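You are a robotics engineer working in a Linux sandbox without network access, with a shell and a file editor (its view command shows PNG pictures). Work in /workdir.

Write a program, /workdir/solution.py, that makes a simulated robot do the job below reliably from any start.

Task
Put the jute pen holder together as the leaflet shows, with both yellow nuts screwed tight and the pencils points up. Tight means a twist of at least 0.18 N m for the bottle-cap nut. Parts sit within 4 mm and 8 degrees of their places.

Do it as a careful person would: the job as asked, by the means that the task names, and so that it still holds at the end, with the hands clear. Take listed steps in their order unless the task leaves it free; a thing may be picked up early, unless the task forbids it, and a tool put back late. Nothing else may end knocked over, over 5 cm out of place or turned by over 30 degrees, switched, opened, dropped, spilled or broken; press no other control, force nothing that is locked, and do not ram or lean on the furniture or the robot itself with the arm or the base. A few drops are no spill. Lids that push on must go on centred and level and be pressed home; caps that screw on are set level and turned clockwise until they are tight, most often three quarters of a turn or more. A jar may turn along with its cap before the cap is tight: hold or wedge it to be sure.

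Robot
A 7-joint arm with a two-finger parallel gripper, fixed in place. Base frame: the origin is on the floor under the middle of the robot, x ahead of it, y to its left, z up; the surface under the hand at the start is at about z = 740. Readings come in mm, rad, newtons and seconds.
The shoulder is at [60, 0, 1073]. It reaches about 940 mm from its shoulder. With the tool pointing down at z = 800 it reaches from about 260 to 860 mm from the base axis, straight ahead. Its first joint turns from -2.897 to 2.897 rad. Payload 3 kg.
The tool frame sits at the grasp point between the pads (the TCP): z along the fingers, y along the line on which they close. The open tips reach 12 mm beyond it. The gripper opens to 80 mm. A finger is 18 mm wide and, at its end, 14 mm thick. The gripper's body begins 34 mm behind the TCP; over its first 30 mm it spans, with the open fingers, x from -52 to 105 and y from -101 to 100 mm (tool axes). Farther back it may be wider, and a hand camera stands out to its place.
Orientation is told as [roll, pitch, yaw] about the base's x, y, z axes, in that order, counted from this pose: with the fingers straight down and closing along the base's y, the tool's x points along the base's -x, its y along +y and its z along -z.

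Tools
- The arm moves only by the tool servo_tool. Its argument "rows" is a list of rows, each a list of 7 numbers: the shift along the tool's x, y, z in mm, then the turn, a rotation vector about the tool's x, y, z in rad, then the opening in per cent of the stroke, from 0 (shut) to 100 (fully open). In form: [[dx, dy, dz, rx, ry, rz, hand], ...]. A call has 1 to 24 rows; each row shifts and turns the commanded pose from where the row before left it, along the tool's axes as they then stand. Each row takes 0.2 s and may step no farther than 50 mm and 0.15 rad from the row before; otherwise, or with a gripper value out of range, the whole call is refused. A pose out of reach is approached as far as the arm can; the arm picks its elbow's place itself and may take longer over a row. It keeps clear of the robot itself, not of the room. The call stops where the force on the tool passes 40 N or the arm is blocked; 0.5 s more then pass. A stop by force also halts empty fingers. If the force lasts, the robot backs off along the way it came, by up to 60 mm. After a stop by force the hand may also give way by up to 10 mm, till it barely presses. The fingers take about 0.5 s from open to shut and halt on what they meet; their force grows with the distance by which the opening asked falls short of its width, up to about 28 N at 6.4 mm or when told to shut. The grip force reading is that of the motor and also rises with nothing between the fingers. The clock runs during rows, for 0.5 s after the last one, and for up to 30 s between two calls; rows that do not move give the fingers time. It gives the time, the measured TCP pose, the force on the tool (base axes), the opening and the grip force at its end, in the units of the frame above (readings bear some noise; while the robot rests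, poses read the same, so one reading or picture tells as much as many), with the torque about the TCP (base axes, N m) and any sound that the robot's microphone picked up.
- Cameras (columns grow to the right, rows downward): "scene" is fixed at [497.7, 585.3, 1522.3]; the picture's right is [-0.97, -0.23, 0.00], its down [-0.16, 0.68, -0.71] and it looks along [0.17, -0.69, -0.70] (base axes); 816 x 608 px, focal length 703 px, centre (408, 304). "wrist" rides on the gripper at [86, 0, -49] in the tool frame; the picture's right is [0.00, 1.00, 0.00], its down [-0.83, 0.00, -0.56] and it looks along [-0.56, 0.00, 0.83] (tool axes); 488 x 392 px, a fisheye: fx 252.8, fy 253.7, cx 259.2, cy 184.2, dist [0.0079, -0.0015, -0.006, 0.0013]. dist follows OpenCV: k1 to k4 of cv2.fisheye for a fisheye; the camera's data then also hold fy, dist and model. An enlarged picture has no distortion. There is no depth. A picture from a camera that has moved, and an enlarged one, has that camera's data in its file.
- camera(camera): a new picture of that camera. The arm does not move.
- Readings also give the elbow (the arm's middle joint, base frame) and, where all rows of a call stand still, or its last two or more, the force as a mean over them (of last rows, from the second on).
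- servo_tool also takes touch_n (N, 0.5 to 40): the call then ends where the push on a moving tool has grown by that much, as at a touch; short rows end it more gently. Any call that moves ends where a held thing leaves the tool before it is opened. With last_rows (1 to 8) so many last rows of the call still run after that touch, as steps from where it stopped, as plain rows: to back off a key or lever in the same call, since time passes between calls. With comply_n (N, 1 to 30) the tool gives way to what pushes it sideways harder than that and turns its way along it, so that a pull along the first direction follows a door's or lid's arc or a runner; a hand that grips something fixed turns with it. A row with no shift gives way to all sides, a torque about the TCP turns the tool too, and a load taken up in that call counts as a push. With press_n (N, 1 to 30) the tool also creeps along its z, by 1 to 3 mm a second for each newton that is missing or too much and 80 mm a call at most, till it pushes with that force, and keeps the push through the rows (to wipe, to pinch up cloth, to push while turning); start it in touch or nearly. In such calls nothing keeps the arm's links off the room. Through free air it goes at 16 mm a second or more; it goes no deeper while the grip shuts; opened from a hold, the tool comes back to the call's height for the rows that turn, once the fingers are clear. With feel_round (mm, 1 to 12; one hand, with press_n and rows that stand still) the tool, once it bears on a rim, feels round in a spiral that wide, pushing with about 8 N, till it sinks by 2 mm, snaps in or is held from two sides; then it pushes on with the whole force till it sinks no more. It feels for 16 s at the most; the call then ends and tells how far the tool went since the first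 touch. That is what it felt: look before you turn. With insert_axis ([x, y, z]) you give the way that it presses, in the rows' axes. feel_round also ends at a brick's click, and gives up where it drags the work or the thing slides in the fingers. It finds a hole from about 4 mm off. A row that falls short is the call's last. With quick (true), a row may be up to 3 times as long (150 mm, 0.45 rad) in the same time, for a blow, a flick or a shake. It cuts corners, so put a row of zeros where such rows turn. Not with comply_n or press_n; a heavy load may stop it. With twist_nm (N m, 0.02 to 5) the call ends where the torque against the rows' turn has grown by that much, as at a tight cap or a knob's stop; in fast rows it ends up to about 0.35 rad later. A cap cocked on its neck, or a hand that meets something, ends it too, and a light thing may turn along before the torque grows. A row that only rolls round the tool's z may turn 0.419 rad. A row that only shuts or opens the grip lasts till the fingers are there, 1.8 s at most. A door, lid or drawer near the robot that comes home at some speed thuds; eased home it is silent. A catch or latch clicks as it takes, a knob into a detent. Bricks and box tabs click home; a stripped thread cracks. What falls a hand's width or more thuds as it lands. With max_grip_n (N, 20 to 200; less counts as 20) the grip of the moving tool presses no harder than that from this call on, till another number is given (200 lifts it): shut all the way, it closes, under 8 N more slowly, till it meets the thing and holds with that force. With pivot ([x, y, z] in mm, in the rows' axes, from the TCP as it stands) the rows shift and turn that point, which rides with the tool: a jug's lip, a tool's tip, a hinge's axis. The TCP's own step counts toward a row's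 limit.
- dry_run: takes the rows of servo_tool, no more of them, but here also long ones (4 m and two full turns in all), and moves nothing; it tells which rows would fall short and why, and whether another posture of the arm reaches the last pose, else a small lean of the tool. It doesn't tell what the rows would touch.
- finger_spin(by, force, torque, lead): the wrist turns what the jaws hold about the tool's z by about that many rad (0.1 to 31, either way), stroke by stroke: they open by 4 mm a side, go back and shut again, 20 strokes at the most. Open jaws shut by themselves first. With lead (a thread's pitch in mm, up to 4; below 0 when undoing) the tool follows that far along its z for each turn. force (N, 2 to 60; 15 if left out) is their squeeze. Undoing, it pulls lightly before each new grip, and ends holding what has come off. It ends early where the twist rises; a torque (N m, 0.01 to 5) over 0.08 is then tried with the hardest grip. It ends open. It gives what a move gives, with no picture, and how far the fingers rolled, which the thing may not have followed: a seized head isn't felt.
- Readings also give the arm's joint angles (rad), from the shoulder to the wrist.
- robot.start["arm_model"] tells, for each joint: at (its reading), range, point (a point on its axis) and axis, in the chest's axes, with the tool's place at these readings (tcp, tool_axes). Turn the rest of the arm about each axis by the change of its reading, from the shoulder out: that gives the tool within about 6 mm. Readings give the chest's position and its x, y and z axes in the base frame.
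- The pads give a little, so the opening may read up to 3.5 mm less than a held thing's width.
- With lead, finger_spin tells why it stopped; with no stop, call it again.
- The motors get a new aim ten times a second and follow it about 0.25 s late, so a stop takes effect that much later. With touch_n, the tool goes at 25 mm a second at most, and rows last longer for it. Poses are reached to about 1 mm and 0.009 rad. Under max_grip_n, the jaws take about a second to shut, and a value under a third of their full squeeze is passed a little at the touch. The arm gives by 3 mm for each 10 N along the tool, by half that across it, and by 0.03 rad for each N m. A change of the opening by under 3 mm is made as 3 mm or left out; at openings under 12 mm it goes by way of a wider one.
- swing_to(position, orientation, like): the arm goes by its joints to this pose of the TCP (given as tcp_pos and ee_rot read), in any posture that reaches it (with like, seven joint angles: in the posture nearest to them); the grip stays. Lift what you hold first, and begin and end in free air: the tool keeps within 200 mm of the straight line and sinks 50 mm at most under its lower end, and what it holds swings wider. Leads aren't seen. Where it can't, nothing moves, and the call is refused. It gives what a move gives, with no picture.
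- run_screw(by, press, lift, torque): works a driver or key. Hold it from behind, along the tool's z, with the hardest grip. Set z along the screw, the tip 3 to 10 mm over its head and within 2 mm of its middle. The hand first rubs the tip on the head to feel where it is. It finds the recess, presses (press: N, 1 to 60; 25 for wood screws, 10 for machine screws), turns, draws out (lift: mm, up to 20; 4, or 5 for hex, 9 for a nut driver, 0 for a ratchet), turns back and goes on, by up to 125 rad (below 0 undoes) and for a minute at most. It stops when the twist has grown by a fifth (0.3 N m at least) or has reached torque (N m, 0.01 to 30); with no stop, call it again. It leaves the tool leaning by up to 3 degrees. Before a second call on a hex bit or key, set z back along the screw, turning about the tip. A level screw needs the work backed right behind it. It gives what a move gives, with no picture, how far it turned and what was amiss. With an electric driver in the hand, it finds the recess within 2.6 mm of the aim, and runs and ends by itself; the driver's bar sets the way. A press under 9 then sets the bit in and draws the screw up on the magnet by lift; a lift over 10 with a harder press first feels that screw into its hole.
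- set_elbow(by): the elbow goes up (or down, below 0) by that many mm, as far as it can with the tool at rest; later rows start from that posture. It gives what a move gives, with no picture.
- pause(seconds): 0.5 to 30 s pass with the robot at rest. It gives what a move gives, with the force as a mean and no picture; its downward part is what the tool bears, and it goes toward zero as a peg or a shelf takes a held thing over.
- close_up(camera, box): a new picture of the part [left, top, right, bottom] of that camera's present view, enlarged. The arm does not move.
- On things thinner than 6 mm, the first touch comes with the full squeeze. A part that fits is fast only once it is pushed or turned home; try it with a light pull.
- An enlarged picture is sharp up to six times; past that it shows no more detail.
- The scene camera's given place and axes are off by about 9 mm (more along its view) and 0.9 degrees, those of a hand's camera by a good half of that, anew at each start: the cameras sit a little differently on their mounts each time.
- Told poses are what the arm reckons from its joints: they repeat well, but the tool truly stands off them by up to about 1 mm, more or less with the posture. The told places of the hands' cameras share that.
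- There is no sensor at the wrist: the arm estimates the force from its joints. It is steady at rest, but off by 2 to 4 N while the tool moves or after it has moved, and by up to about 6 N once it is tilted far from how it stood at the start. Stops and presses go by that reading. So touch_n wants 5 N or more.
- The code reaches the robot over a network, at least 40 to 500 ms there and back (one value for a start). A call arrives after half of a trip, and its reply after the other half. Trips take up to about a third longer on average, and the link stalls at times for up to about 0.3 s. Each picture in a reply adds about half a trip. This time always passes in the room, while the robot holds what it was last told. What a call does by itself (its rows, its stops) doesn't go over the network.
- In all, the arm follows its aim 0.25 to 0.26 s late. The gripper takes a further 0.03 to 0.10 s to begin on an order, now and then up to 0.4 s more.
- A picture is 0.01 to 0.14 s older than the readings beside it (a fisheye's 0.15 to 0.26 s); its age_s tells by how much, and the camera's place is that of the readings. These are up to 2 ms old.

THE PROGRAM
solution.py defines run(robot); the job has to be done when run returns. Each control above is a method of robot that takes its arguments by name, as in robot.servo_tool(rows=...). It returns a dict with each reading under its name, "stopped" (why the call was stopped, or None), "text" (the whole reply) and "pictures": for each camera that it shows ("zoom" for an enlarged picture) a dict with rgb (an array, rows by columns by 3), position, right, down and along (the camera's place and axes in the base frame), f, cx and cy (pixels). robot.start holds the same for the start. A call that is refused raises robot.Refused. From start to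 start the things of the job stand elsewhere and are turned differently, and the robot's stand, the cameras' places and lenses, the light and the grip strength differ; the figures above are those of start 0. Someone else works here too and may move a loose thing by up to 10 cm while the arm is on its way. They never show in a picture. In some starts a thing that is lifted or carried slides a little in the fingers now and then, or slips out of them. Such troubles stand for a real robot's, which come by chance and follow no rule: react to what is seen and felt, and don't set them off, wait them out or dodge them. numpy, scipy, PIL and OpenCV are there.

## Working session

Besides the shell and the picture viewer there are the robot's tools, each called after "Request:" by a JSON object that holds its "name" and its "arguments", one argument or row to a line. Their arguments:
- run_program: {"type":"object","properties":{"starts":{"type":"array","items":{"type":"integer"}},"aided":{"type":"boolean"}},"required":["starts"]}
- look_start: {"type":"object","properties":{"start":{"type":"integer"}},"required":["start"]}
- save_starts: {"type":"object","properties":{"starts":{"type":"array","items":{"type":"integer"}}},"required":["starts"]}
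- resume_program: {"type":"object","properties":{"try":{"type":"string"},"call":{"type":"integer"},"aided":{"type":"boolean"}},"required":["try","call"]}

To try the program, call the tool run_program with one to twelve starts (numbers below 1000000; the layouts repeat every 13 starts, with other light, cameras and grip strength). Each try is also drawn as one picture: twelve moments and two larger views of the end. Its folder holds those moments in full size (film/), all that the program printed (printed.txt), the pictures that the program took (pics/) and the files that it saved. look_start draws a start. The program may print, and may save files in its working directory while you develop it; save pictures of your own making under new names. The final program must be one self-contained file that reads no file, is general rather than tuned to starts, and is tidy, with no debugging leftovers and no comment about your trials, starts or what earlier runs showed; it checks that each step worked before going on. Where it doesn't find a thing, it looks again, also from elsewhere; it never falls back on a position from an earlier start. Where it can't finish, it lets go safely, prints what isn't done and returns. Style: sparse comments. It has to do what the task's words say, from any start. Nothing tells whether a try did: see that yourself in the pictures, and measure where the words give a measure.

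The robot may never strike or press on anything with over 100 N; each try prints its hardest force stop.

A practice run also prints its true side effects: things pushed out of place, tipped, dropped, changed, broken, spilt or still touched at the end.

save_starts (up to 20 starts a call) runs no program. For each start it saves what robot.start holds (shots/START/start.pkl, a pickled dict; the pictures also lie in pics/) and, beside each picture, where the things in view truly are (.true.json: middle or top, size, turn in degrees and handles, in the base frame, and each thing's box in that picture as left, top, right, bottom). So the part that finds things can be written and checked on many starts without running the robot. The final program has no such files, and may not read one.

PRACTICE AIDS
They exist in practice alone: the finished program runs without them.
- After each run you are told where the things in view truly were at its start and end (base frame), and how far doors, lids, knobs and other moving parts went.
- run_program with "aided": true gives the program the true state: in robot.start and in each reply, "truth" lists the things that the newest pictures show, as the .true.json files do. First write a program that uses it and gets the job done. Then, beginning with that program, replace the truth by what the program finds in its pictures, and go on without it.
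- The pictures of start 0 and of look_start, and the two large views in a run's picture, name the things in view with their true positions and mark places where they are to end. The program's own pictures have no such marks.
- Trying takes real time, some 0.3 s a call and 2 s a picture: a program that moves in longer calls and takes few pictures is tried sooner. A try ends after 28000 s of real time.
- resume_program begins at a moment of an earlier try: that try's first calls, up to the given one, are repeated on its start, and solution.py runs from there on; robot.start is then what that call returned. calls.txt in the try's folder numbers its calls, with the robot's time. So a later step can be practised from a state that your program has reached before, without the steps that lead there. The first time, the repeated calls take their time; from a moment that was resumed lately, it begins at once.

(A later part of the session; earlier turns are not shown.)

```bash
cd /workdir && cat src/e_fit.py src/f_arm.py src/g_chart.py src/g_world.py
```

```text
# ---------------------------------------------------------------- fitting outlines

# hue and its tolerance in degrees, least and most saturation
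PAINTS = {
    "teal": (177, 20, 0.28, 1.0),
    "green": (105, 45, 0.28, 1.0),
    "red": (2, 13, 0.46, 1.0),
    "yellow": (49, 11, 0.52, 1.0),
    "orange": (22, 10, 0.64, 1.0),
    "blue": (226, 20, 0.28, 1.0),
    "brass": (48, 9, 0.38, 1.0),
    "block": (18, 9, 0.24, 0.70),
    "copper": (14, 18, 0.72, 1.0),
    "beech": (39, 6, 0.28, 0.62),
    "cedar": (35, 12, 0.15, 0.58),
    "twine": (31, 9, 0.22, 0.60),
    "wood": (31, 6, 0.24, 0.54),
    "marble": (0, 180, 0.0, 0.22),
    "paper": (0, 180, 0.0, 0.20),
    "thread": (0, 180, 0.0, 0.32),
    "steel": (0, 180, 0.0, 0.28),
    "finger": (0, 180, 0.0, 0.25),
}
WOOD = np.array([1.0, 0.8, 0.59])
DARK = ("hole", "pad")
CLOSE_TO_WOOD = ("beech", "cedar", "twine")
BLEACHED = ("yellow", "orange", "red", "beech")


def soft(x):
    return 0.5 + 0.5 * np.tanh(x)


def likeness(rgb, paint):
    hue, tolerance, least, most = PAINTS[paint]
    hsv = cv2.cvtColor(np.ascontiguousarray(rgb, np.float32), cv2.COLOR_RGB2HSV)
    glare = soft((rgb[..., 0] - 238) / 8) if paint in BLEACHED else 0
    off = np.abs((hsv[..., 0] - hue - 8 * glare + 180) % 360 - 180)
    like = soft((tolerance + 8 * glare - off) / 2.5) if tolerance < 180 else np.ones_like(off)
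    if least > 0:
        like = like * soft((hsv[..., 1] - least * (1 - 0.45 * glare)) / 0.05)
    if most < 1:
        like = like * soft((most - hsv[..., 1]) / 0.05)
    return like


def white_balance(views):
    """Gains that give the commonest colour, the table's, its usual tint."""
    pixels = np.vstack([view.rgb[view.clear][::7] for view in views]) + 1
    tints, tint = np.log(pixels / pixels[:, :1]), np.log(WOOD)
    for reach in (0.4, 0.15, 0.08, 0.08):
        near = np.abs(tints - tint).max(1) < reach
        if near.any():
            tint = np.median(tints[near], 0)
    return (WOOD / np.exp(tint)).astype(np.float32)


def side_score(paint, beyond, near, far):
    """How well colours on the two sides of an edge fit a paint on the near side."""
    if paint in DARK:
        return soft(np.log((far.sum(-1) + 20) / (near.sum(-1) + 20)) / 0.15 - 1)
    if paint not in PAINTS or (paint, beyond) == ("twine", "copper"):
        return np.ones(near.shape[:-1])
    score = 0.05 + 0.95 * likeness(near, paint)
    if not beyond and paint not in CLOSE_TO_WOOD:
        score = score * (1 - 0.8 * likeness(far, paint))
    return score


class Outline:
    """Points where a thing's paint meets another in one view."""

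    def __init__(self, view, camera, thing, others=(), step=2.0):
        self.view = view
        eye = thing.pose.inv()(camera.p)
        shapes = [s for solid in thing.solids if solid.paint for s in (solid, *solid.holes)]
        found = [shape.edges(eye, step) for shape in shapes]
        self.shape = np.concatenate([np.full(len(p), i) for i, (p, _) in enumerate(found)])
        self.points, tangents = (np.vstack(column) for column in zip(*found))
        self.across = unit(np.cross(tangents, self.points - eye))
        uv = view.project(thing.pose(self.points), camera)
        ahead = (thing.pose(self.points) - camera.p) @ camera.R[:, 2] > 10
        tangents = tangents[self.keep(view.inside(uv, 6) & ahead)]

        world, across = thing.pose(self.points), self.across @ thing.pose.R.T
        reach = np.linalg.norm(world - camera.p, axis=1)
        offsets = np.array([-1.0, -0.04, 0.04, 1.0])
        rays = unit(world + offsets[:, None, None] * across - camera.p).reshape(-1, 3)
        depth, paint, owner = (a.reshape(4, -1) for a in cast([thing, *others], camera.p, rays))
        mine = (owner[1:3] == 0) & (np.abs(depth[1:3] - reach) < 2.5)
        clean = (paint[0] == paint[1]) & (paint[2] == paint[3]) & (paint[1] != paint[2])
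        covered = ((owner > 0) & (depth < reach - 2.5)).any(0)
        painted = (mine & (paint[1:3] != "")).any(0)
        self.paints, self.foreign = paint[1:3].T, owner[1:3].T > 0
        tangents = tangents[self.keep(painted & clean & ~covered)]

        self.uv = view.project(thing.pose(self.points), camera)
        self.along = unit(view.project(thing.pose(self.points + 0.1 * tangents), camera) - self.uv)
        outward = (view.project(thing.pose(self.points + 0.1 * self.across), camera) - self.uv) * 10
        self.normal = self.along[:, ::-1] * (1, -1)
        self.scale = (outward * self.normal).sum(1)
        self.normal *= np.sign(self.scale)[:, None]
        self.scale = np.abs(self.scale)

    def keep(self, mask):
        for name in ("points", "across", "shape", "paints", "foreign"):
            if hasattr(self, name):
                setattr(self, name, getattr(self, name)[mask])
        return mask

    def scan(self, reach, taps):
        """Scores each place within reach (mm) across the outline as the edge."""
        self.pitch = np.maximum(reach * self.scale / taps, 0.7)
        self.taps = taps
        offsets = np.arange(-taps - 3, taps + 4) * self.pitch[:, None]
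        line = self.uv[:, None] + offsets[..., None] * self.normal[:, None]
        spread = np.maximum(0.3 * self.scale, 1)[:, None, None] * self.along[:, None]
        colour = np.mean([self.view.sample(line + k * spread) for k in (-1, -0.5, 0, 0.5, 1)], 0)
        slope = ndimage.gaussian_filter1d(colour, 1.1, axis=1, order=1)[:, 3:-3]
        self.slope = np.linalg.norm(slope, axis=-1)
        contrast = self.slope / (colour[:, 3:-3].mean(-1) + 25)
        self.score = contrast / (contrast + 0.04) * self.view.inside(line[:, 3:-3])
        for a, b in set(map(tuple, self.paints)):
            rows = (self.paints == (a, b)).all(1)
            before, after = colour[rows, :-6], colour[rows, 6:]
            for side, fits in enumerate((side_score(a, b, before, after), side_score(b, a, after, before))):
                self.score[rows] *= np.maximum(fits, 0.35 * self.foreign[rows, side, None])

    def match(self, expected, width):
        """Takes the best edge near each expected offset (pixels)."""
        rows = np.arange(len(self.uv))
        slope = self.slope
        peak = np.zeros(slope.shape, bool)
        peak[:, 1:-1] = (slope[:, 1:-1] >= slope[:, :-2]) & (slope[:, 1:-1] > slope[:, 2:])
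        offsets = np.arange(-self.taps, self.taps + 1) * self.pitch[:, None]
        width = np.maximum(width * self.scale, 1.5 * self.pitch)[:, None]
        value = peak * self.score * np.exp(-0.5 * ((offsets - expected[:, None]) / width) ** 2)
        best = np.clip(value.argmax(1), 1, 2 * self.taps - 1)
        a, b, c = (slope[rows, best + k] for k in (-1, 0, 1))
        fine = np.clip(0.5 * (a - c) / np.minimum(a - 2 * b + c, -1e-6), -0.5, 0.5)
        self.offset = offsets[rows, best] + fine * self.pitch
        self.weight = self.score[rows, best] * (value[rows, best] > 0.03)

    def shift(self, camera, pose):
        return ((self.view.project(pose(self.points), camera) - self.uv) * self.normal).sum(1)


class Sight:
    """A thing in a view; place(x) gives the camera's and the thing's pose for parameters x."""

    def __init__(self, view, thing, place, others=(), step=2.0):
        self.view, self.thing, self.place, self.others, self.step = view, thing, place, others, step

    def outline(self, x):
        camera, pose = self.place(x)
        outline = Outline(self.view, camera, self.thing.at(pose), self.others, self.step)
        nudges = np.eye(len(x)) * 1e-4
        outline.jacobian = np.column_stack([outline.shift(*self.place(x + d)) / 1e-4 for d in nudges])
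        return outline


def fit(sights, sigma, trials=None, reaches=(2.5, 1.0), x=None):
    """Parameters that lay the outlines on the pictures' edges, and the share of them that fits."""
    sigma = np.asarray(sigma, float)
    x = np.zeros(len(sigma)) if x is None else np.array(x, float)
    if trials is not None:
        total = np.zeros(len(trials))
        for o in (sight.outline(x) for sight in sights):
            if len(o.uv):
                shifts = trials @ o.jacobian.T
                o.scan(np.percentile(np.abs(shifts / o.scale).max(0), 80) + 1, 30)
                score = ndimage.maximum_filter1d(o.score, 3, axis=1)
                index = np.rint(shifts / o.pitch).astype(int) + o.taps
                valid = (index >= 0) & (index <= 2 * o.taps)
                total += (score[np.arange(len(o.uv)), np.clip(index, 0, 2 * o.taps)] * valid).sum(1)
        x = x + trials[(total * np.exp(-((trials / sigma) ** 2).sum(1) / 60)).argmax()]
    share = 0.0
    for reach in reaches:
        outlines = [o for o in (sight.outline(x) for sight in sights) if len(o.uv)]
        if sum(len(o.uv) for o in outlines) < 10:
            return x, 0.0
        for o in outlines:
            o.scan(reach, 14)
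        scale = np.concatenate([o.scale for o in outlines])
        jacobian = np.vstack([o.jacobian for o in outlines]) / scale[:, None]
        step = np.zeros(len(x))
        for width in reach * np.array([0.7, 0.4, 0.25]):
            for o in outlines:
                o.match(o.jacobian @ step, width)
            offset = np.concatenate([o.offset for o in outlines]) / scale
            weight = np.concatenate([o.weight for o in outlines])
            noise = np.hypot(0.5 * width, 0.4 / scale)
            for _ in range(4):
                error = offset - jacobian @ step
                w = weight / (1 + (error / noise) ** 2) ** 2 / (2 * noise) ** 2
                normal = (jacobian.T * w) @ jacobian + np.diag(sigma ** -2)
                step = np.linalg.solve(normal, jacobian.T @ (w * offset) - x / sigma ** 2)
        x = x + step
        error = offset - jacobian @ step
        share = np.mean(np.clip(weight * 5 - 0.75, 0, 1) * (np.abs(error) < np.hypot(0.4, 0.8 / scale)))
    return x, float(share)


def grid(size, **axes):
    """Trial parameters: for each index ('i0', ...) a pair of reach and spacing."""
    ranges = [np.zeros(1)] * size
    for name, (reach, spacing) in axes.items():
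        n = int(round(reach / spacing))
        ranges[int(name[1:])] = np.arange(-n, n + 1) * spacing
    return np.array(list(itertools.product(*ranges)))


# ---------------------------------------------------------------- arm and cameras

class Arm:
    def __init__(self, robot):
        self.robot, self.reading = robot, robot.start
        self.kin = Kinematics(robot.start)
        self.aim = self.pose
        self.opening = 80.0

    @property
    def pose(self):
        return reading_pose(self.reading)

    @property
    def joints(self):
        return np.array(self.reading["joint angles"])

    @property
    def width(self):
        return self.reading["grip_width"]

    @property
    def gripping(self):
        return self.reading["grasp_force"] > 2 and self.width > 1.2

    def rows(self, poses, step, turn):
        rows, last = [], self.aim
        for pose in poses:
            spin = rotvec(last.R.T @ pose.R)
            n = int(np.ceil(max(np.linalg.norm(pose.p - last.p) / step, np.linalg.norm(spin) / turn, 1e-9)))
            for i in range(n):
                shift = (pose.p - last.p) / n @ last.R @ rot(spin * i / n)
                rows.append([*map(float, shift), *map(float, spin / n), self.opening / 0.8])
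            last = pose
        return rows

    def send(self, rows, **guard):
        for i in range(0, len(rows), 24):
            self.reading = self.robot.servo_tool(rows=rows[i:i + 24], **guard)
            if self.reading["stopped"]:
                return False
        return True

    def still(self, count):
        return [[0, 0, 0, 0, 0, 0, self.opening / 0.8]] * count

    def move(self, *poses, step=40, turn=0.14, rest=2, free=True, **guard):
        """Straight through the poses. A free move ends in the air, where the reading shows the aim."""
        done = self.send(self.rows(poses, step, turn) + self.still(rest), **guard)
        self.aim = self.pose if free or not done else poses[-1]
        return done

    def feel(self, pose, step, push, rest=1):
        """Towards a pose till the push has grown by so much."""
        return self.move(pose, step=step, rest=rest, free=False, touch_n=push)

    def grip(self, opening):
        self.opening = float(np.clip(opening, 0, 80))
        if not self.send(self.still(2)):
            self.aim = self.pose

    def swing(self, pose, joints):
        angles = Rotation.from_matrix(pose.R @ DOWN).as_euler("xyz")
        try:
            self.reading = self.robot.swing_to(position=pose.p.tolist(), orientation=angles.tolist(),
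                                               like=[float(q) for q in joints])
        except self.robot.Refused:
            return False
        self.send(self.still(1))
        self.aim = self.pose
        return True


class Eyes:
    """Takes pictures and corrects them for the wrist camera's mounting and colour cast."""

    def __init__(self, arm):
        self.arm, self.robot = arm, arm.robot
        self.lens = View(self.robot.start["pictures"]["wrist"])
        self.mount, self.pictures = arm.pose.inv() * self.lens.told, 1
        self.correction = np.zeros(6)
        self.gains = np.ones(3, np.float32)

    def camera(self, tool):
        return (tool * self.mount).nudged(self.correction)

    def correct(self, view):
        view.camera = view.told.nudged(self.correction)
        if view.dist is not None:
            view.clear = view.uncovered([view.hand])
        return view

    def wrist(self, picture):
        view = View(picture)
        view.rgb *= self.gains
        self.pictures += 1
        off = (self.arm.pose * self.mount).inv() * view.told
        self.mount = self.mount.nudged(np.r_[off.p, rotvec(off.R)] / self.pictures)
        view.tool, view.width = view.told * self.mount.inv(), self.arm.width
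        view.hand = Thing("hand", HAND + fingers(view.width), view.tool)
        return self.correct(view)

    def wide(self):
        return self.wrist(self.robot.camera(camera="wrist")["pictures"]["wrist"])

    def zoom(self, points, margin):
        """A close-up of these points and of margin (mm) round them."""
        camera = self.camera(self.arm.pose)
        around = np.vstack([camera.R.T[:2], -camera.R.T[:2]]) * margin
        uv = self.lens.project((np.reshape(points, (-1, 1, 3)) + around).reshape(-1, 3), camera)
        size = self.lens.rgb.shape[1::-1]
        low, high = np.clip(uv.min(0), 0, size), np.clip(uv.max(0), 0, size)
        if (high - low).min() < 12:
            return self.wide()
        reply = self.robot.close_up(camera="wrist", box=[float(v) for v in (*low, *high)])
        return self.wrist(reply["pictures"]["zoom"])

    def looking_at(self, point, axes, distance):
        """The tool's pose that shows the point from that far, clear of the fingers."""
        camera = self.camera(Pose(R=axes))
        return Pose(point - distance * camera.R @ rot(EX * 8 * DEG) @ EZ - camera.p, axes)


# ---------------------------------------------------------------- searching the table

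CELL = 2.5
MARKS = ("teal", "green", "red", "yellow", "orange", "blue", "brass", "block", "marble", "copper", "hole", "beech")


def stencil(thing):
    """For each of a thing's paints: its height and where it shows from above."""
    reach = max(np.abs(thing.pose(s.edges(EZ, 10)[0])[:, :2]).max() for s in thing.solids) * 1.15 + 14
    axis = np.arange(-int(reach / CELL), int(reach / CELL) + 1) * CELL
    x, y = np.meshgrid(axis, axis)
    eye = EZ * 2e4
    rays = unit(np.column_stack([x.ravel(), y.ravel(), 0 * x.ravel()]) - eye)
    paints = cast([thing], eye, rays)[1]
    filled = [Solid(s.round, s.pose, s.half, "") for s in thing.solids]
    heights = eye[2] + rays[:, 2] * cast([Thing("", filled, thing.pose)], eye, rays)[0]
    return [(paint, round(np.median(heights[paints == paint])), (paints == paint).reshape(x.shape))
            for paint in MARKS if (paints == paint).sum() > 3]


class Chart:
    """Wide views laid on level planes, to look for things by their paints."""

    def __init__(self, views, table, centre, reach):
        self.views, self.table = views, table
        axis = np.arange(-reach, reach, CELL)
        self.x, self.y = np.meshgrid(centre[0] + axis, centre[1] + axis)
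        self.masks = [view.clear.astype(np.float32) for view in views]
        self.places = {}

    def explain(self, thing):
        """Leaves out the pixels that show this thing."""
        for view, mask in zip(self.views, self.masks):
            mask *= view.uncovered([thing], 0)

    def samples(self, paint, height):
        if height not in self.places:
            points = np.stack([self.x, self.y, np.full(self.x.shape, self.table + height)], -1)
            self.places[height] = [view.project(points).astype(np.float32) for view in self.views]
        for view, mask, uv in zip(self.views, self.masks, self.places[height]):
            if paint in ("hole", "beech"):
                light = np.log(view.rgb.sum(-1) + 20)
                light -= cv2.GaussianBlur(light, (0, 0), 5 if paint == "hole" else 14)
                like = soft((-0.25 - light) / 0.1) if paint == "hole" else soft((light - 0.1) / 0.08)
                like = like * (likeness(view.rgb, paint) if paint == "beech" else 1)
            else:
                like = likeness(view.rgb, paint)
            yield view.sample(uv, like.astype(np.float32)), view.sample(uv, mask) * view.inside(uv)

    def layer(self, paint, height):
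        likes, seen = map(np.array, zip(*self.samples(paint, height)))
        count = seen.sum(0)
        return (likes * seen).sum(0) / (count + 0.3), count / (count + 0.3)

    def find(self, thing, yaws, count):
        """The likeliest poses, with scores, of a thing that rests on the table as given."""
        layers = [(*self.layer(paint, height), mask) for paint, height, mask in stencil(thing)]
        best, turn = np.full(self.x.shape, -1.0), np.zeros(self.x.shape)
        for yaw in yaws:
            score = 0
            for like, seen, mask in layers:
                spin = cv2.getRotationMatrix2D((len(mask) // 2,) * 2, -yaw / DEG, 1)
                inner = cv2.warpAffine(mask.astype(np.float32), spin, mask.shape)
                away = ndimage.distance_transform_edt(inner < 0.5) * CELL
                outer = ((away > 4) & (away < 11)).astype(np.float32)
                shown = np.maximum(cv2.filter2D(seen, -1, inner / inner.sum()), 0.6)
                score = score + cv2.filter2D(like, -1, inner / inner.sum() - outer / outer.sum()) / shown
            better = score > best
            best[better], turn[better] = score[better], yaw
        found = []
        for _ in range(count):
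            at = np.unravel_index(best.argmax(), best.shape)
            found.append((best[at] / len(layers), flat(self.x[at], self.y[at], self.table, turn[at]) * thing.pose))
            best[np.hypot(self.x - self.x[at], self.y - self.y[at]) < 26] = -1
        return found


# ---------------------------------------------------------------- what stands where

class Skyline:
    """How high things stand at and near each place."""

    def __init__(self, points, table, walls):
        self.walls = walls
        heights = np.full((400, 400), float(table))
        np.maximum.at(heights, self.cells(points), points[:, 2])
        self.heights = ndimage.maximum_filter(heights, 7)

    @staticmethod
    def cells(points):
        return tuple(np.clip(points[:, :2] // 6 + 200, 0, 399).astype(int).T)

    def headroom(self, points):
        return (points[:, 2] - self.heights[self.cells(points)]).min()

    def room(self, points):
        return min([self.headroom(points)] + [wall.distance(points).min() + 6 for wall in self.walls])


class World:
    def __init__(self, table):
        self.table = table
        self.base, self.middle = None, np.array([450.0, 0.0, table])
        self.loose, self.fitted, self.fixed, self.walls = [], [], [], []
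        self.clutter = self.bare = np.zeros((0, 2))

    def things(self, *without):
        everything = [self.base, *self.fitted, *self.loose, *self.fixed]
        return [thing for thing in everything if thing and thing not in without]

    def around(self, point, *without):
        return [thing for thing in self.things(*without) if thing.distance(point) < 130]

    def move_base(self, pose):
        shift = pose * self.base.pose.inv()
        for thing in (self.base, *self.fitted):
            thing.pose = shift * thing.pose

    def obstacles(self, point, *without, reach=300):
        """Points of what surely stands near a point, and of how low and how high unknown things may stand."""
        layers = [np.column_stack([self.clutter, np.full(len(self.clutter), self.table + h)]) for h in (24, 53)]
        things = [thing for thing in self.things(*without) + self.walls if thing not in without]
        known = np.vstack([np.zeros((0, 3)), *(thing.points() for thing in things)])
        return [p[np.linalg.norm(p[:, :2] - point[:2], axis=1) < reach] for p in (known, *layers)]

    def skyline(self):
        return Skyline(np.vstack(self.obstacles(np.zeros(3), *self.walls, reach=np.inf)), self.table, self.walls)

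    def arm_room(self, joints):
        """How far wrist and forearm keep from the walls and the leaflet."""
        points = np.linspace(joints[3], joints[5], 5)
        big = self.walls + [thing for thing in self.fixed if thing.kind == "leaflet"]
        return min([100] + [thing.distance(points).min() - 70 for thing in big])

    def hidden(self, eye, points, *without):
        """The share of these points that other things hide."""
        away = np.reshape(points, (-1, 3)) - eye
        return np.mean(cast(self.things(*without), eye, unit(away))[0] < np.linalg.norm(away, axis=1) - 3)

    def free_spot(self, near, shoulder, *without):
        """A bare place on the table that is easy to reach."""
        taken = np.vstack(self.obstacles(near, *without, reach=np.inf))[:, :2]
        room = cKDTree(taken).query(self.bare)[0]
        radius = np.linalg.norm(self.bare - shoulder[:2], axis=1)
        cost = np.linalg.norm(self.bare - near[:2], axis=1) + 5 * np.maximum(np.abs(radius - 550) - 120, 0)
        return np.r_[self.bare[(cost + 20 * np.maximum(95 - room, 0)).argmin()], self.table]
```

```bash
cd /workdir && cat src/h_plan.py src/i_move.py src/z_dev.py
```

```text
# ---------------------------------------------------------------- choosing grasps

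PAD = 3.0
EYE = np.array([86.0, 0.0, -49.0])
ROUND = np.arange(0, 360, 10) * DEG
TWOFOLD = np.array([0, np.pi])
TILTS = (0, 10, 18, 25, 32, 40, 47, 54, -10, -20, -30, -38, -46, -54)
HAND_POINTS = np.vstack([solid.edges(EZ, 25)[0] for solid in HAND])


class Grasp:
    """The tool's pose in a part's frame, with the pads' middle at a point of it."""

    def __init__(self, point, width, tilt, yaw=0, roll=0, cost=0.0):
        axes = tool_axes(yaw * DEG, tilt * DEG, roll * DEG)
        self.pose = Pose(np.array(point, float) - axes[:, 2] * PAD, axes)
        self.width, self.cost = width, cost + 0.4 * (tilt / 20) ** 2 + 0.1 * abs(roll)


def over(floor, tilt):
    """The lowest height of the pads' middle that keeps the tips off a floor."""
    return floor + 10.6 * np.cos(tilt * DEG) + 8.5 * abs(np.sin(tilt * DEG))


def round_grasps(width, heights):
    """Across a round part: by its middle, or a little short of it where the hand leans far."""
    return [Grasp((-np.sign(t) * short, 0, max(h, over(0, t))), width, t, cost=c + 0.6 * short)
            for t in TILTS for h, c in heights for short in ((0, 5) if abs(t) > 28 else (0,))]


def grasps(kind):
    """The ways to hold a part, the turns about its axis that leave it the same, and how it may be rocked."""
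    if kind.endswith("can"):
        top = TALL if kind == "tall can" else SHORT
        return round_grasps(50, [(top - 17, 0), (top - 8, 2), (top / 2, 2)]), ROUND, (0, 6, -6)
    if kind == "reel":
        return round_grasps(26, [(20, 0), (26, 2), (32, 5)]), ROUND, (0, 8, -8, 16, -16)
    if kind == "nut":
        return round_grasps(30, [(0, 0), (17, 4)]), ROUND, (0, 7, -7, 14, -14)
    if kind.endswith("bangle"):
        return round_grasps(60, [(0, 0)]), ROUND, (0,)
    if kind == "yoke":
        return [Grasp((x, 0, max(z, over(floor, t))), width, t, yaw=180, roll=r, cost=x / 30 + c)
                for x, width in ((44, 68), (52, 68), (79, 32)) for z, floor, c in ((4, -8, 0), (8, -2, 1.5))
                for t in (0, 8, 16, 25, 34) for r in (0, -5, 5, -10, 10) if width * np.tan(abs(r) * DEG) < 7
                ], TWOFOLD, (0,)
    if kind.endswith("divider"):
        holds = [(t, DIVIDER - depth, c) for t in TILTS for depth, c in ((5, 0), (1, 1.5))]
        faces = [Grasp((x, 0, h), 4, t, cost=c + 0.5 + abs(x - 13 * np.sign(-t or 1)) / 13)
                 for x in (0, 13, -13) for t, h, c in holds]
        edges = [Grasp((0, 0, h), 50, t, yaw=90 + skew, cost=c + abs(skew) / 5)
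                 for skew in (0, 11, -11) for t, h, c in holds]
        lying = [Grasp((0, np.sign(t) * 12.3, DIVIDER - 6), 50, t, yaw=90, cost=5) for t in (46, 60, -46, -60)]
        return faces + edges + lying, TWOFOLD, (0,)
    return [Grasp((np.sign(t) * high, 0, z), 7, t, cost=c + abs(z - 72) / 10 + abs(t - 54) / 40 - 0.4 * (t / 20) ** 2)
            for z in (62, 72, 82) for high, c in ((1.5, 0), (4, 1), (10.7, 6)) for t in (46, 54, 62, 70, -68, -78)
            ], np.arange(0, 360, 6) * DEG, (0,)


def clearance(solids, tool, points):
    local = tool.inv()(points)
    near = local[(np.abs(local - (20, 0, -80)) < (115, 130, 125)).all(1)]
    return min([25.0] + [solid.distance(near).min() for solid in solids if len(near)])


def way_out(tool):
    """Upwards, in the plane between the pads."""
    return unit(EZ - tool.R[:, 1] * tool.R[2, 1])


class Stance:
    """A pose of the tool on a part, how wide the fingers may open there, and what speaks against it."""

    def __init__(self, pose, spin, cost):
        self.pose, self.spin, self.cost = pose, spin, cost
        self.opening = self.room = self.joints = None
        self.lift = self.stroke = 0


class Site:
    """Where a part is to be taken or left."""

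    def __init__(self, kin, world, thing, pose, gaps, hover):
        self.kin, self.world, self.thing, self.pose = kin, world, thing, pose
        self.gaps, self.hover = gaps, hover
        self.hard, self.low, self.tall = world.obstacles(pose.p, thing)

    def stances(self, grasp, spins, rocks=(0,), lift=0):
        """Stances within reach, the handiest first."""
        found = []
        for spin, rock in itertools.product(spins, rocks):
            tool = self.pose.up(lift) * Pose(R=rot(EZ * spin)) * grasp.pose
            if tool.R[2, 2] > -0.15 or abs(tool.R[2, 1]) > 0.45:
                continue
            middle, axes = tool(EZ * PAD), rot(np.cross(tool.R[:, 1], EZ) * rock * DEG) @ tool.R
            tool = Pose(middle - axes[:, 2] * PAD, axes)
            slack = self.kin.slack(tool)
            if slack > 0:
                heading = np.arctan2(-tool.R[0, 1], tool.R[1, 1])
                cost = 0.25 * abs(wrap(heading - self.kin.azimuth(tool.p))) + 0.25 * abs(rock)
                found.append(Stance(tool, spin, cost + 4 * np.exp(-slack / 15) + 4 * np.exp(-slack / 3)))
        return sorted(found, key=lambda stance: stance.cost)

    def admits(self, stance, width):
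        """Checks a stance against the surroundings and the arm, and adds to its cost."""
        pose, table = stance.pose, self.world.table
        body = pose(HAND_POINTS)[:, 2].min() - table
        tips = pose([(x, y * (width / 2 + 19), 12) for x in (-7, 7) for y in SIDES])
        if body < 2 or tips[:, 2].min() < table + 0.3:
            return False
        body = min(body, clearance(HAND, pose, self.hard))
        if body < 0.5:
            return False
        options = []
        for gap in self.gaps:
            opening = min(width + 2 * gap, 80)
            room = min(clearance(fingers(opening), pose.moved(way_out(pose) * h), self.hard) for h in (0, 9))
            options.append((0.3 * max(0, 3.5 - room) ** 2 + 0.3 * (self.gaps[0] - gap), opening, room))
            if room > 3.5:
                break
        cost, stance.opening, room = min(options)
        stance.room = min(room, body)
        q = stance.joints = self.kin.posture(pose) if room > 0 else None
        high = None if q is None else self.kin.solve(pose.up(self.hover), q)
        if high is None or self.world.arm_room(self.kin.forward(q)[1]) < 0:
            return False
        cost += 0.06 * max(0, 9 - body) ** 2 + 3 * (clearance(HAND, pose, self.tall) < 3)
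        cost += 6 * (clearance(HAND + fingers(stance.opening), pose, self.low) < 3)
        cost += 2 * self.world.hidden(pose.up(self.hover)(EYE), pose(EZ * PAD), self.thing)
        stance.cost += cost + max(self.kin.strain(q), self.kin.strain(high))
        return True

    def best(self, stances, width, limit):
        best = None
        for stance in stances:
            if stance.cost >= limit:
                break
            if self.admits(stance, width) and stance.cost < limit:
                best, limit = stance, stance.cost
        return best

    def stroke(self, stances, width):
        """The best clockwise run of stances, told by its first one."""
        usable = {round(s.spin / DEG / 10) % 36: s for s in stances
                  if self.admits(s, width) and s.room > 2.5 and s.cost < 6}
        best = None
        for first, stance in usable.items():
            run = [stance]
            while len(run) < 15 and (first - len(run)) % 36 in usable:
                run.append(usable[(first - len(run)) % 36])
                if np.abs(run[-1].joints - run[-2].joints).max() > 0.6:
                    break
                cost = np.mean([s.cost for s in run]) + 25 / (len(run) - 1)
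                if len(run) > 4 and (not best or cost < best[0]):
                    best = cost, stance, (len(run) - 1) * 10 * DEG
        if best:
            cost, stance, stance.stroke = best
            stance.cost = cost
            return stance


class Target(Site):
    """Where a part is to be left. Where the hand cannot follow it down, it may drop by so much."""

    def __init__(self, kin, world, thing, pose, host=None, drop=0):
        super().__init__(kin, world, thing, pose, (4, 3), 60)
        self.host, self.drop = host, drop

    def lift(self, grasp):
        if not self.host:
            return self.drop
        points = self.host.points()
        for lift in range(0, self.drop + 1, 2):
            tool = self.pose.up(lift) * grasp.pose
            if clearance(HAND, tool, points) > 2.5 and clearance(fingers(grasp.width), tool, points) > 1:
                return lift
        return None

    def stance(self, grasp, limit=60):
        lift = self.lift(grasp)
        if lift is None:
            return None
        put = self.best(self.stances(grasp, grasps(self.thing.kind)[1], lift=lift), grasp.width, limit - 0.12 * lift)
        if put:
            put.lift, put.cost = lift, put.cost + 0.12 * lift
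        return put


def plan_move(thing, target):
    """The best grasp for taking a part to a target, with the stance to take it in, or None."""
    family, spins, rocks = grasps(thing.kind)
    here = Site(target.kin, target.world, thing, thing.pose, (7, 5, 3), 50)
    own = part(thing.kind, Pose()).points()
    best, limit = None, 40
    for grasp in sorted(family, key=lambda g: g.cost):
        if grasp.cost < limit and clearance(HAND, grasp.pose, own) >= 2:
            pick = here.best(here.stances(grasp, spins, rocks), grasp.width, limit - grasp.cost)
            put = pick and target.stance(grasp, limit - grasp.cost - pick.cost)
            if put:
                best, limit = (grasp, pick), grasp.cost + pick.cost + put.cost
    return best


def plan_strokes(kin, world, nut, seat):
    """The stance that allows the longest turns of a nut in its seat, or None."""
    site = Site(kin, world, nut, seat, (4, 3), 60)
    best, limit = None, 14
    for grasp in sorted(grasps("nut")[0], key=lambda g: g.cost):
        stance = grasp.cost + 2 < limit and site.stroke(site.stances(grasp, ROUND), grasp.width)
        if stance and grasp.cost + stance.cost < limit:
            best, limit = stance, grasp.cost + stance.cost
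    return best


# ---------------------------------------------------------------- getting about

class Mover:
    """Takes the hand, and what it holds, from place to place without touching anything."""

    def __init__(self, arm, eyes, world):
        self.arm, self.kin, self.eyes, self.world = arm, arm.kin, eyes, world
        self.held = None

    def outline(self):
        """Points on the hand and its load, in the tool's frame."""
        points = [HAND_POINTS, *(solid.edges(EZ, 25)[0] for solid in fingers(self.arm.width))]
        return np.vstack(points + ([self.held.points()[::7]] if self.held else []))

    def check_grip(self):
        if self.held and not self.arm.gripping:
            raise Setback(f"the {self.held.kind} slipped out")

    def feel(self, *args):
        done = self.arm.feel(*args)
        self.check_grip()
        return done

    def go(self, *poses, **options):
        done = self.arm.move(*poses, **options)
        self.check_grip()
        if not done:
            raise Setback("the way was blocked")

    def raised(self, pose, joints, level, points):
        """The pose lifted till its lowest point is at that level, and drawn in if the reach asks for it."""
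        high = pose.up(max(0, self.world.table + level - pose(points)[:, 2].min()))
        if high.p[2] > pose.p[2]:
            high = high.moved(unit(self.kin.shoulder - high.p) * (1, 1, 0) * max(0, 3 - self.kin.slack(high)))
        return high, self.kin.solve(high, joints)

    def inward(self, pose, joints):
        """The pose drawn towards the middle of the bench."""
        pose = pose.moved(unit(self.world.middle - pose.p) * (130, 130, 0))
        return pose, None if joints is None else self.kin.solve(pose, joints)

    def sweep(self, a, b):
        return [self.kin.forward(q) for q in np.linspace(a, b, int(np.abs(b - a).max() / 0.05) + 2)]

    def route(self, goal, joints, sky, points):
        """Poses and postures to swing through: the lowest safe way, or else the roomiest."""
        tops = [thing.points()[:, 2].max() - self.world.table for thing in self.world.loose]
        best, most = None, 0
        for detours in ((), (1,), (0,), (0, 1)):
            for level in range(int(max([50] + tops)) + 20, 340, 20):
                ends = [self.raised(self.arm.pose, self.arm.joints, level, points),
                        self.raised(goal, joints, level, points)]
                stops = [ends[0], *(self.inward(*ends[i]) for i in detours), ends[1]]
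                if all(q is not None for _, q in stops):
                    room = min(min(sky.room(pose(points)), self.world.arm_room(arm) + 22)
                               for (_, a), (_, b) in zip(stops, stops[1:]) for pose, arm, _ in self.sweep(a, b))
                    if room > 12:
                        return stops
                    if room > most + 1:
                        best, most = stops, room
        if not best:
            raise Setback("no free way was found")
        return best

    def travel(self, goal, joints=None, opening=None):
        arm = self.arm
        joints = self.kin.posture(goal) if joints is None else self.kin.solve(goal, joints)
        if joints is None:
            raise Setback("a place is out of reach")
        sky, points, start = self.world.skyline(), self.outline(), arm.pose
        turn = rotvec(start.R.T @ goal.R)
        line = [Pose(start.p + (goal.p - start.p) * t, start.R @ rot(turn * t)) for t in np.linspace(0, 1, 12)]
        rooms = [sky.room(pose(points)) for pose in line]
        slight = np.linalg.norm((goal.p - start.p)[:2]) < 8 and np.linalg.norm(turn) < 0.05
        if np.abs(joints - arm.joints).max() > 0.5 or (min(rooms) < 12 and not slight):
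            (first, _), *stops = self.route(goal, joints, sky, points)
            if first.p[2] > start.p[2] + 2:
                self.go(first, step=30, rest=0)
            for pose, q in stops:
                if not arm.swing(pose, q):
                    self.go(*(p for p, _, _ in self.sweep(arm.joints, q)[2:-1:2]), pose)
                self.check_grip()
        arm.opening = arm.opening if self.held else opening or arm.opening
        self.go(goal, step=25)

    def vantage(self, points, distance, turn=0, tilt=-10, *without):
        """Goes where the camera sees the points well, as nearly as may be from the given side."""
        points = np.reshape(points, (-1, 3))
        centre, sky, outline = points.mean(0), self.world.skyline(), self.outline()
        options = []
        for t, lean, far in itertools.product((0, 35, -35, 70, -70, 115, -115, 160), (-20, 0, 18), (0, 60, 130)):
            axes = tool_axes(self.kin.azimuth(centre) + t * DEG, lean * DEG)
            pose = self.eyes.looking_at(centre, axes, distance + far)
            if self.kin.slack(pose) > 10 and sky.room(pose(outline)) > 25:
                hidden = self.world.hidden(pose(EYE), points[::len(points) // 30 + 1], *without)
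                options.append((abs(wrap((t - turn) * DEG)) + abs(lean - tilt) / 40 + far / 80 + 4 * hidden, pose))
        for _, pose in sorted(options, key=lambda option: option[0]):
            joints = self.kin.posture(pose)
            if joints is not None and self.world.arm_room(self.kin.forward(joints)[1]) > 10:
                return self.travel(pose, joints)
        raise Setback("a place cannot be looked at")


# ================================================================ DEV HOOKS
import pickle as _pk, base64 as _b64, traceback as _tb, time as _time, zlib as _zl, os as _os
np.set_printoptions(precision=2, suppress=True, linewidth=200)
_LOG = []; _S = dict(calls=0, clock=0.0, job=None, n=0)
def _log(*a):
    _LOG.append(f"[{_S['calls']:4d} {_S['clock']:6.1f}] " + " ".join(str(x) for x in a))
    with open("log.txt", "a") as f: f.write(_LOG[-1] + "\n")
class _Robot:
    def __init__(s, r): s._r = r; s.start = r.start; s.Refused = r.Refused
    def __getattr__(s, name):
        if name.startswith("__"): raise AttributeError(name)
        def call(**k):
            _S["calls"] += 1
            try: rep = getattr(s._r, name)(**k)
            except s._r.Refused as e:
                _log("REFUSED", name, str(e)[:200]); raise
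            _S["clock"] = rep.get("clock", _S["clock"]); _S["last"] = rep
            if rep.get("stopped") and "as was asked" not in rep["stopped"] and "torque grew" not in rep["stopped"]: _log("  stopped:", rep["stopped"][:150], "F", rep.get("force"), "T", rep.get("torque"))
            for line in rep.get("text", "").split("\n"):
                if "sound" in line.lower() or "heard" in line.lower(): _log("  SOUND", line[:150])
            return rep
        return call
def _draw(view, thing, others, tag):
    im = np.ascontiguousarray(np.clip(view.rgb, 0, 255).astype(np.uint8)[..., ::-1]) if not hasattr(view, "_im") else view._im
    o = Outline(view, view.camera, thing, [view.hand, *others], 1.5)
    if len(o.uv):
        o.scan(1.0, 14); o.match(np.zeros(len(o.uv)), 0.4)
        for uv, w, of, s in zip(o.uv, o.weight, o.offset, o.scale):
            ok = w > 0.12 and abs(of / s) < np.hypot(.4, .8 / s)
            cv2.circle(im, (int(round(uv[0] * 16)), int(round(uv[1] * 16))), 18, (255, 80, 0) if ok else (255, 0, 255), -1, cv2.LINE_AA, 4)
    view._im = im; view._k = getattr(view, "_k", 0) + 1
    cv2.putText(im, tag, (4, 14 * view._k), 0, .45, (0, 0, 0), 3); cv2.putText(im, tag, (4, 14 * view._k), 0, .45, (255, 255, 255), 1)
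    cv2.imwrite(f"f{view._call:04d}.jpg", im)
_match = match
def match(thing, views, frame, sigma, others, *a, **k):
    t = _time.process_time(); seen, share = _match(thing, views, frame, sigma, others, *a, **k)
    if len(views) == 1:
        d = frame.inv() * seen.pose * thing.pose.inv() * frame
        _log(f"    fit {thing.kind:14s} sh {share:.2f} d", d.p, "deg", np.degrees(rotvec(d.R)).round(1), f"{_time.process_time() - t:.1f}s")
        for t in _S.get("last", {}).get("truth") or []:
            c = seen.pose(np.array(_MID[thing.kind])) if thing.kind in _MID else None
            if c is not None and np.linalg.norm(c - t["centre"]) < 14 and thing.kind.split()[-1] in t["name"]: _log("        truth err", c - t["centre"], "tilt", t["tilt"], "mine", round(np.degrees(seen.pose.lean), 1))
        _draw(views[0], seen, others, f"{views[0]._call} {thing.kind} {share:.2f}")
        _FITS.append((views[0]._call, thing.kind, (thing.pose.p, thing.pose.R), (frame.p, frame.R), sigma, [(o.kind, o.pose.p, o.pose.R) for o in others], a, k))
    return seen, share
_MID = {k: (0, 0, h / 2) for k, h in {"base": 66, "tall can": 117, "short can": 70, "reel": 34, "yoke": 5, "nut": 15, "red bangle": 12, "green bangle": 12, "orange divider": 56, "blue divider": 56, "red pencil": 135, "yellow pencil": 135, "blue pencil": 135}.items()}
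_FITS = []; _VIEWS = {}
_wrist = Eyes.wrist
def _w(self, picture):
    v = _wrist(self, picture); v._call = _S["calls"]
    _VIEWS[v._call] = dict(jpg=cv2.imencode(".png", np.asarray(picture["rgb"])[..., :3])[1].tobytes(), pic={k: x for k, x in picture.items() if k != "rgb"}, tool=(v.tool.p, v.tool.R), width=v.width, corr=self.correction.copy(), gains=self.gains.copy())
    return v
Eyes.wrist = _w
def _hook(cls, name, after=None, before=None):
    f = getattr(cls, name)
    def g(self, *a, **k):
        if before: before(self, *a, **k)
        r = f(self, *a, **k)
        if after: after(self, r, *a, **k)
        return r
    setattr(cls, name, g)
def _hd(job, p): return round(np.degrees(wrap(np.arctan2(-p.R[0, 1], p.R[1, 1]) - job.world.base.pose.yaw)))
def _save(job, tag):
    rob = job.arm.robot; rd = job.arm.reading
    job.arm.robot = job.eyes.robot = None; job.arm.reading = {k: v for k, v in rd.items() if k not in ("pictures", "truth")}
    st = dict(arm={k: v for k, v in job.arm.__dict__.items()}, eyes={k: v for k, v in job.eyes.__dict__.items() if k not in ("arm", "lens")},
              world=job.world.__dict__, held=(job.mover.held, 0), scout={k: v for k, v in job.scout.__dict__.items() if k not in ("arm", "eyes", "mover", "world")}, left=len(job.left), own={k: v for k, v in job.__dict__.items() if k not in ("arm", "eyes", "world", "mover", "scout", "left")},
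              lens={k: v for k, v in job.eyes.lens.__dict__.items() if k != "rgb"})
    _pk.dump(_plain(st), open(f"state{_S['calls']:04d}.pkl", "wb"))
    job.arm.robot = job.eyes.robot = rob; job.arm.reading = rd
    _log("STATE", tag)
def _plain(o):
    if isinstance(o, Thing): return ("@T", o.kind, _plain(o.pose), None if o.kind in SHAPES else _plain(o.solids))
    if isinstance(o, Step): return None
    if isinstance(o, (Pose, Solid, Kinematics, Grasp)): return ("@O", type(o).__name__, _plain({k: v for k, v in o.__dict__.items() if k != "cloud"}))
    if isinstance(o, dict): return {k: _plain(v) for k, v in o.items()}
    if isinstance(o, (list, tuple)): return type(o)(_plain(v) for v in o)
    return o
def _rich(o):
    if isinstance(o, tuple) and o and isinstance(o[0], str) and o[0] == "@T": return Thing(o[1], SHAPES[o[1]] if o[3] is None else _rich(o[3]), _rich(o[2]))
    if isinstance(o, tuple) and o and isinstance(o[0], str) and o[0] == "@O":
        x = object.__new__(globals()[o[1]]); x.__dict__.update(_rich(o[2])); return x
    if isinstance(o, dict): return {k: _rich(v) for k, v in o.items()}
    if isinstance(o, (list, tuple)): return type(o)(_rich(v) for v in o)
    return o
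def _restore(robot, blob):
    st = _rich(_pk.loads(blob)); job = object.__new__(Job)
    job.arm = object.__new__(Arm); job.arm.__dict__.update(st["arm"]); job.arm.robot = robot
    job.eyes = object.__new__(Eyes); job.eyes.__dict__.update(st["eyes"]); job.eyes.robot = robot; job.eyes.arm = job.arm
    job.eyes.lens = object.__new__(View); job.eyes.lens.__dict__.update(st["lens"]); job.eyes.lens.rgb = np.zeros((392, 488, 3))
    job.world = World(740); job.world.__dict__.update(st["world"])
    job.mover = Mover(job.arm, job.eyes, job.world); job.mover.held, _ = st["held"]
    job.scout = Scout(job.arm, job.eyes, job.mover, job.world); job.scout.__dict__.update(st["scout"])
    job.left = leaflet()[18 - st["left"]:]; job.__dict__.update(st["own"])
    return job
def _stock(self, r, *a, **k):
    F = self.frame.inv()
    _log("stock table", round(self.world.table, 2), "clutter", len(self.world.clutter), "wall", self.world.walls[0].solids[0].pose.p[0], "corr", self.eyes.correction * [1, 1, 1, 1e3, 1e3, 1e3])
    _log("   ", "; ".join(f"{t.kind} {middle(t)[:2].round(1)}" for t in [self.world.base] + self.world.loose))
_hook(Scout, "take_stock", _stock)
_hook(Job, "do", before=lambda self, step: (_log("=== STEP", step, step.seat.p), self.surveyed and _save(self, step.kind)))
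_hook(Scout, "survey", lambda self, r: (setattr(_S["job"], "surveyed", True), _save(_S["job"], "surveyed")))
def _chosen(self, r, things, step):
    th, g, p, direct = r
    _log(f"  plan{'' if direct else ' STOPOVER'} c{g.cost:.1f}+{p.cost:.1f} w{g.width} at", g.pose((0, 0, 3)).round(), f"tilt {np.degrees(np.arcsin(-g.pose.R[2, 0])):.0f} pick hd {_hd(self, p.pose)} roll {np.degrees(p.pose.R[2, 1]):.0f} op {p.opening} rm {p.room:.1f} slack {self.arm.kin.slack(p.pose):.0f}")
_hook(Job, "choose", _chosen)
_hook(Job, "place", before=lambda self, step, p: _log(f"  put seat {step.seat.p} c{p.cost:.1f} hd {_hd(self, p.pose)} op {p.opening} rm {p.room:.1f} lift {p.lift}"))
_hook(Job, "hover", before=lambda self, th, p: p.stroke and _log(f"  strokes c{p.cost:.1f} hd {_hd(self, p.pose)} tilt {np.degrees(np.arcsin(-p.pose.R[2, 0])):.0f} op {p.opening} rm {p.room:.1f} stroke {np.degrees(p.stroke):.0f}"))
_hook(Job, "take", lambda self, r, *a: _log("  taken width", self.arm.width))
_hook(Job, "blockers", lambda self, r, *a: _log("  blockers", [t.kind for t in r]))
_hook(Job, "sideways", lambda self, r, *a: r.any() and _log("  sideways", r))
_hook(Job, "sight", lambda self, r, step, gate, **k: _log(f"  sight {gate} foot {self.foot():.1f} offset", r))
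_hook(Job, "pass_gate", lambda self, r, *a: _log(f"  passed foot {self.foot():.1f}"))
_hook(Job, "lower", lambda self, r, *a: _log(f"  lowered foot {self.foot():.1f}", "F", self.arm.reading["force"]))
_hook(Job, "trace", lambda self, r, *a: _log("  traced", r))
_hook(Job, "tighten", lambda self, r, step: _log("  tight after", round(np.degrees(step.turned))))
_hook(Scout, "search", before=lambda self, *a: _log("  SEARCH", *a))
_hook(Scout, "candidates", lambda self, r, chart, kind, *a: _S["job"].surveyed and _log("    candidates", kind, [(round(m, 2), middle(t).round().tolist()) for m, t in r[:5]]))
def _moved(self, r, *poses, **k):
    e = self.pose.p - poses[-1].p
    if "touch_n" in k or "twist_nm" in k or np.linalg.norm(e) > 2.2: _log("      move", "ok" if r else "STOP", "err", e, "mrad", (rotvec(self.pose.R @ poses[-1].R.T) * 1e3).round(), "F", self.reading["force"], "touch" if "touch_n" in k else f"T {self.reading['torque']}" if "twist_nm" in k else "")
_hook(Arm, "move", _moved)
def _gripped(self, r, *a):
    job = _S["job"]
    _log("      grip", a, "->", self.width, self.reading["grasp_force"], "F", self.reading["force"], *(("T", self.reading["torque"], "off", self.pose.p - self.aim.p) if job.left and job.left[0].screw else ()))
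    if job.left and job.left[0].screw and a[0] > 30 and "truth" in self.robot.start:
        rep = self.robot.camera(camera="wrist")
        _log("        nuts", [(t["centre"], t["yaw"], t["tilt"]) for t in rep["truth"] if "nut" in t["name"] or "base" in t["name"]])
_hook(Arm, "grip", _gripped)
_si = Setback.__init__
def _sb(self, *a):
    _si(self, *a); _log("!!! SETBACK", *a)
    n = len(_S["job"].left); _S[n] = _S.get(n, 0) + 1
    if _S[n] > 7 or _S["clock"] > 2700: raise KeyboardInterrupt("dev abort")
_hook(Job, "recover", before=lambda self: isinstance(_sys.exc_info()[1], Setback) or _log("!!! SETBACK (error)", _tb.format_exc()[-900:]))
import sys as _sys
Setback.__init__ = _sb
_RESUME = None
def _experiment(job): job.assemble(); job.stand_back()
def run(robot):
    robot = _Robot(robot)
    try:
        if _RESUME:
            _S["calls"] = _RESUME[0]; job = _restore(robot, _zl.decompress(_b64.b64decode(_RESUME[1])))
        else: job = Job(robot)
        _S["job"] = job; _experiment(job)
    except BaseException:
        _log(_tb.format_exc()[-1200:]); print(_tb.format_exc()[-400:])
    _pk.dump((_VIEWS, _FITS), open("fits.pkl", "wb"))
    print("calls", _S["calls"], "clock", _S["clock"], "left", len(job.left), "setbacks", len([l for l in _LOG if "SETBACK" in l]))
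```

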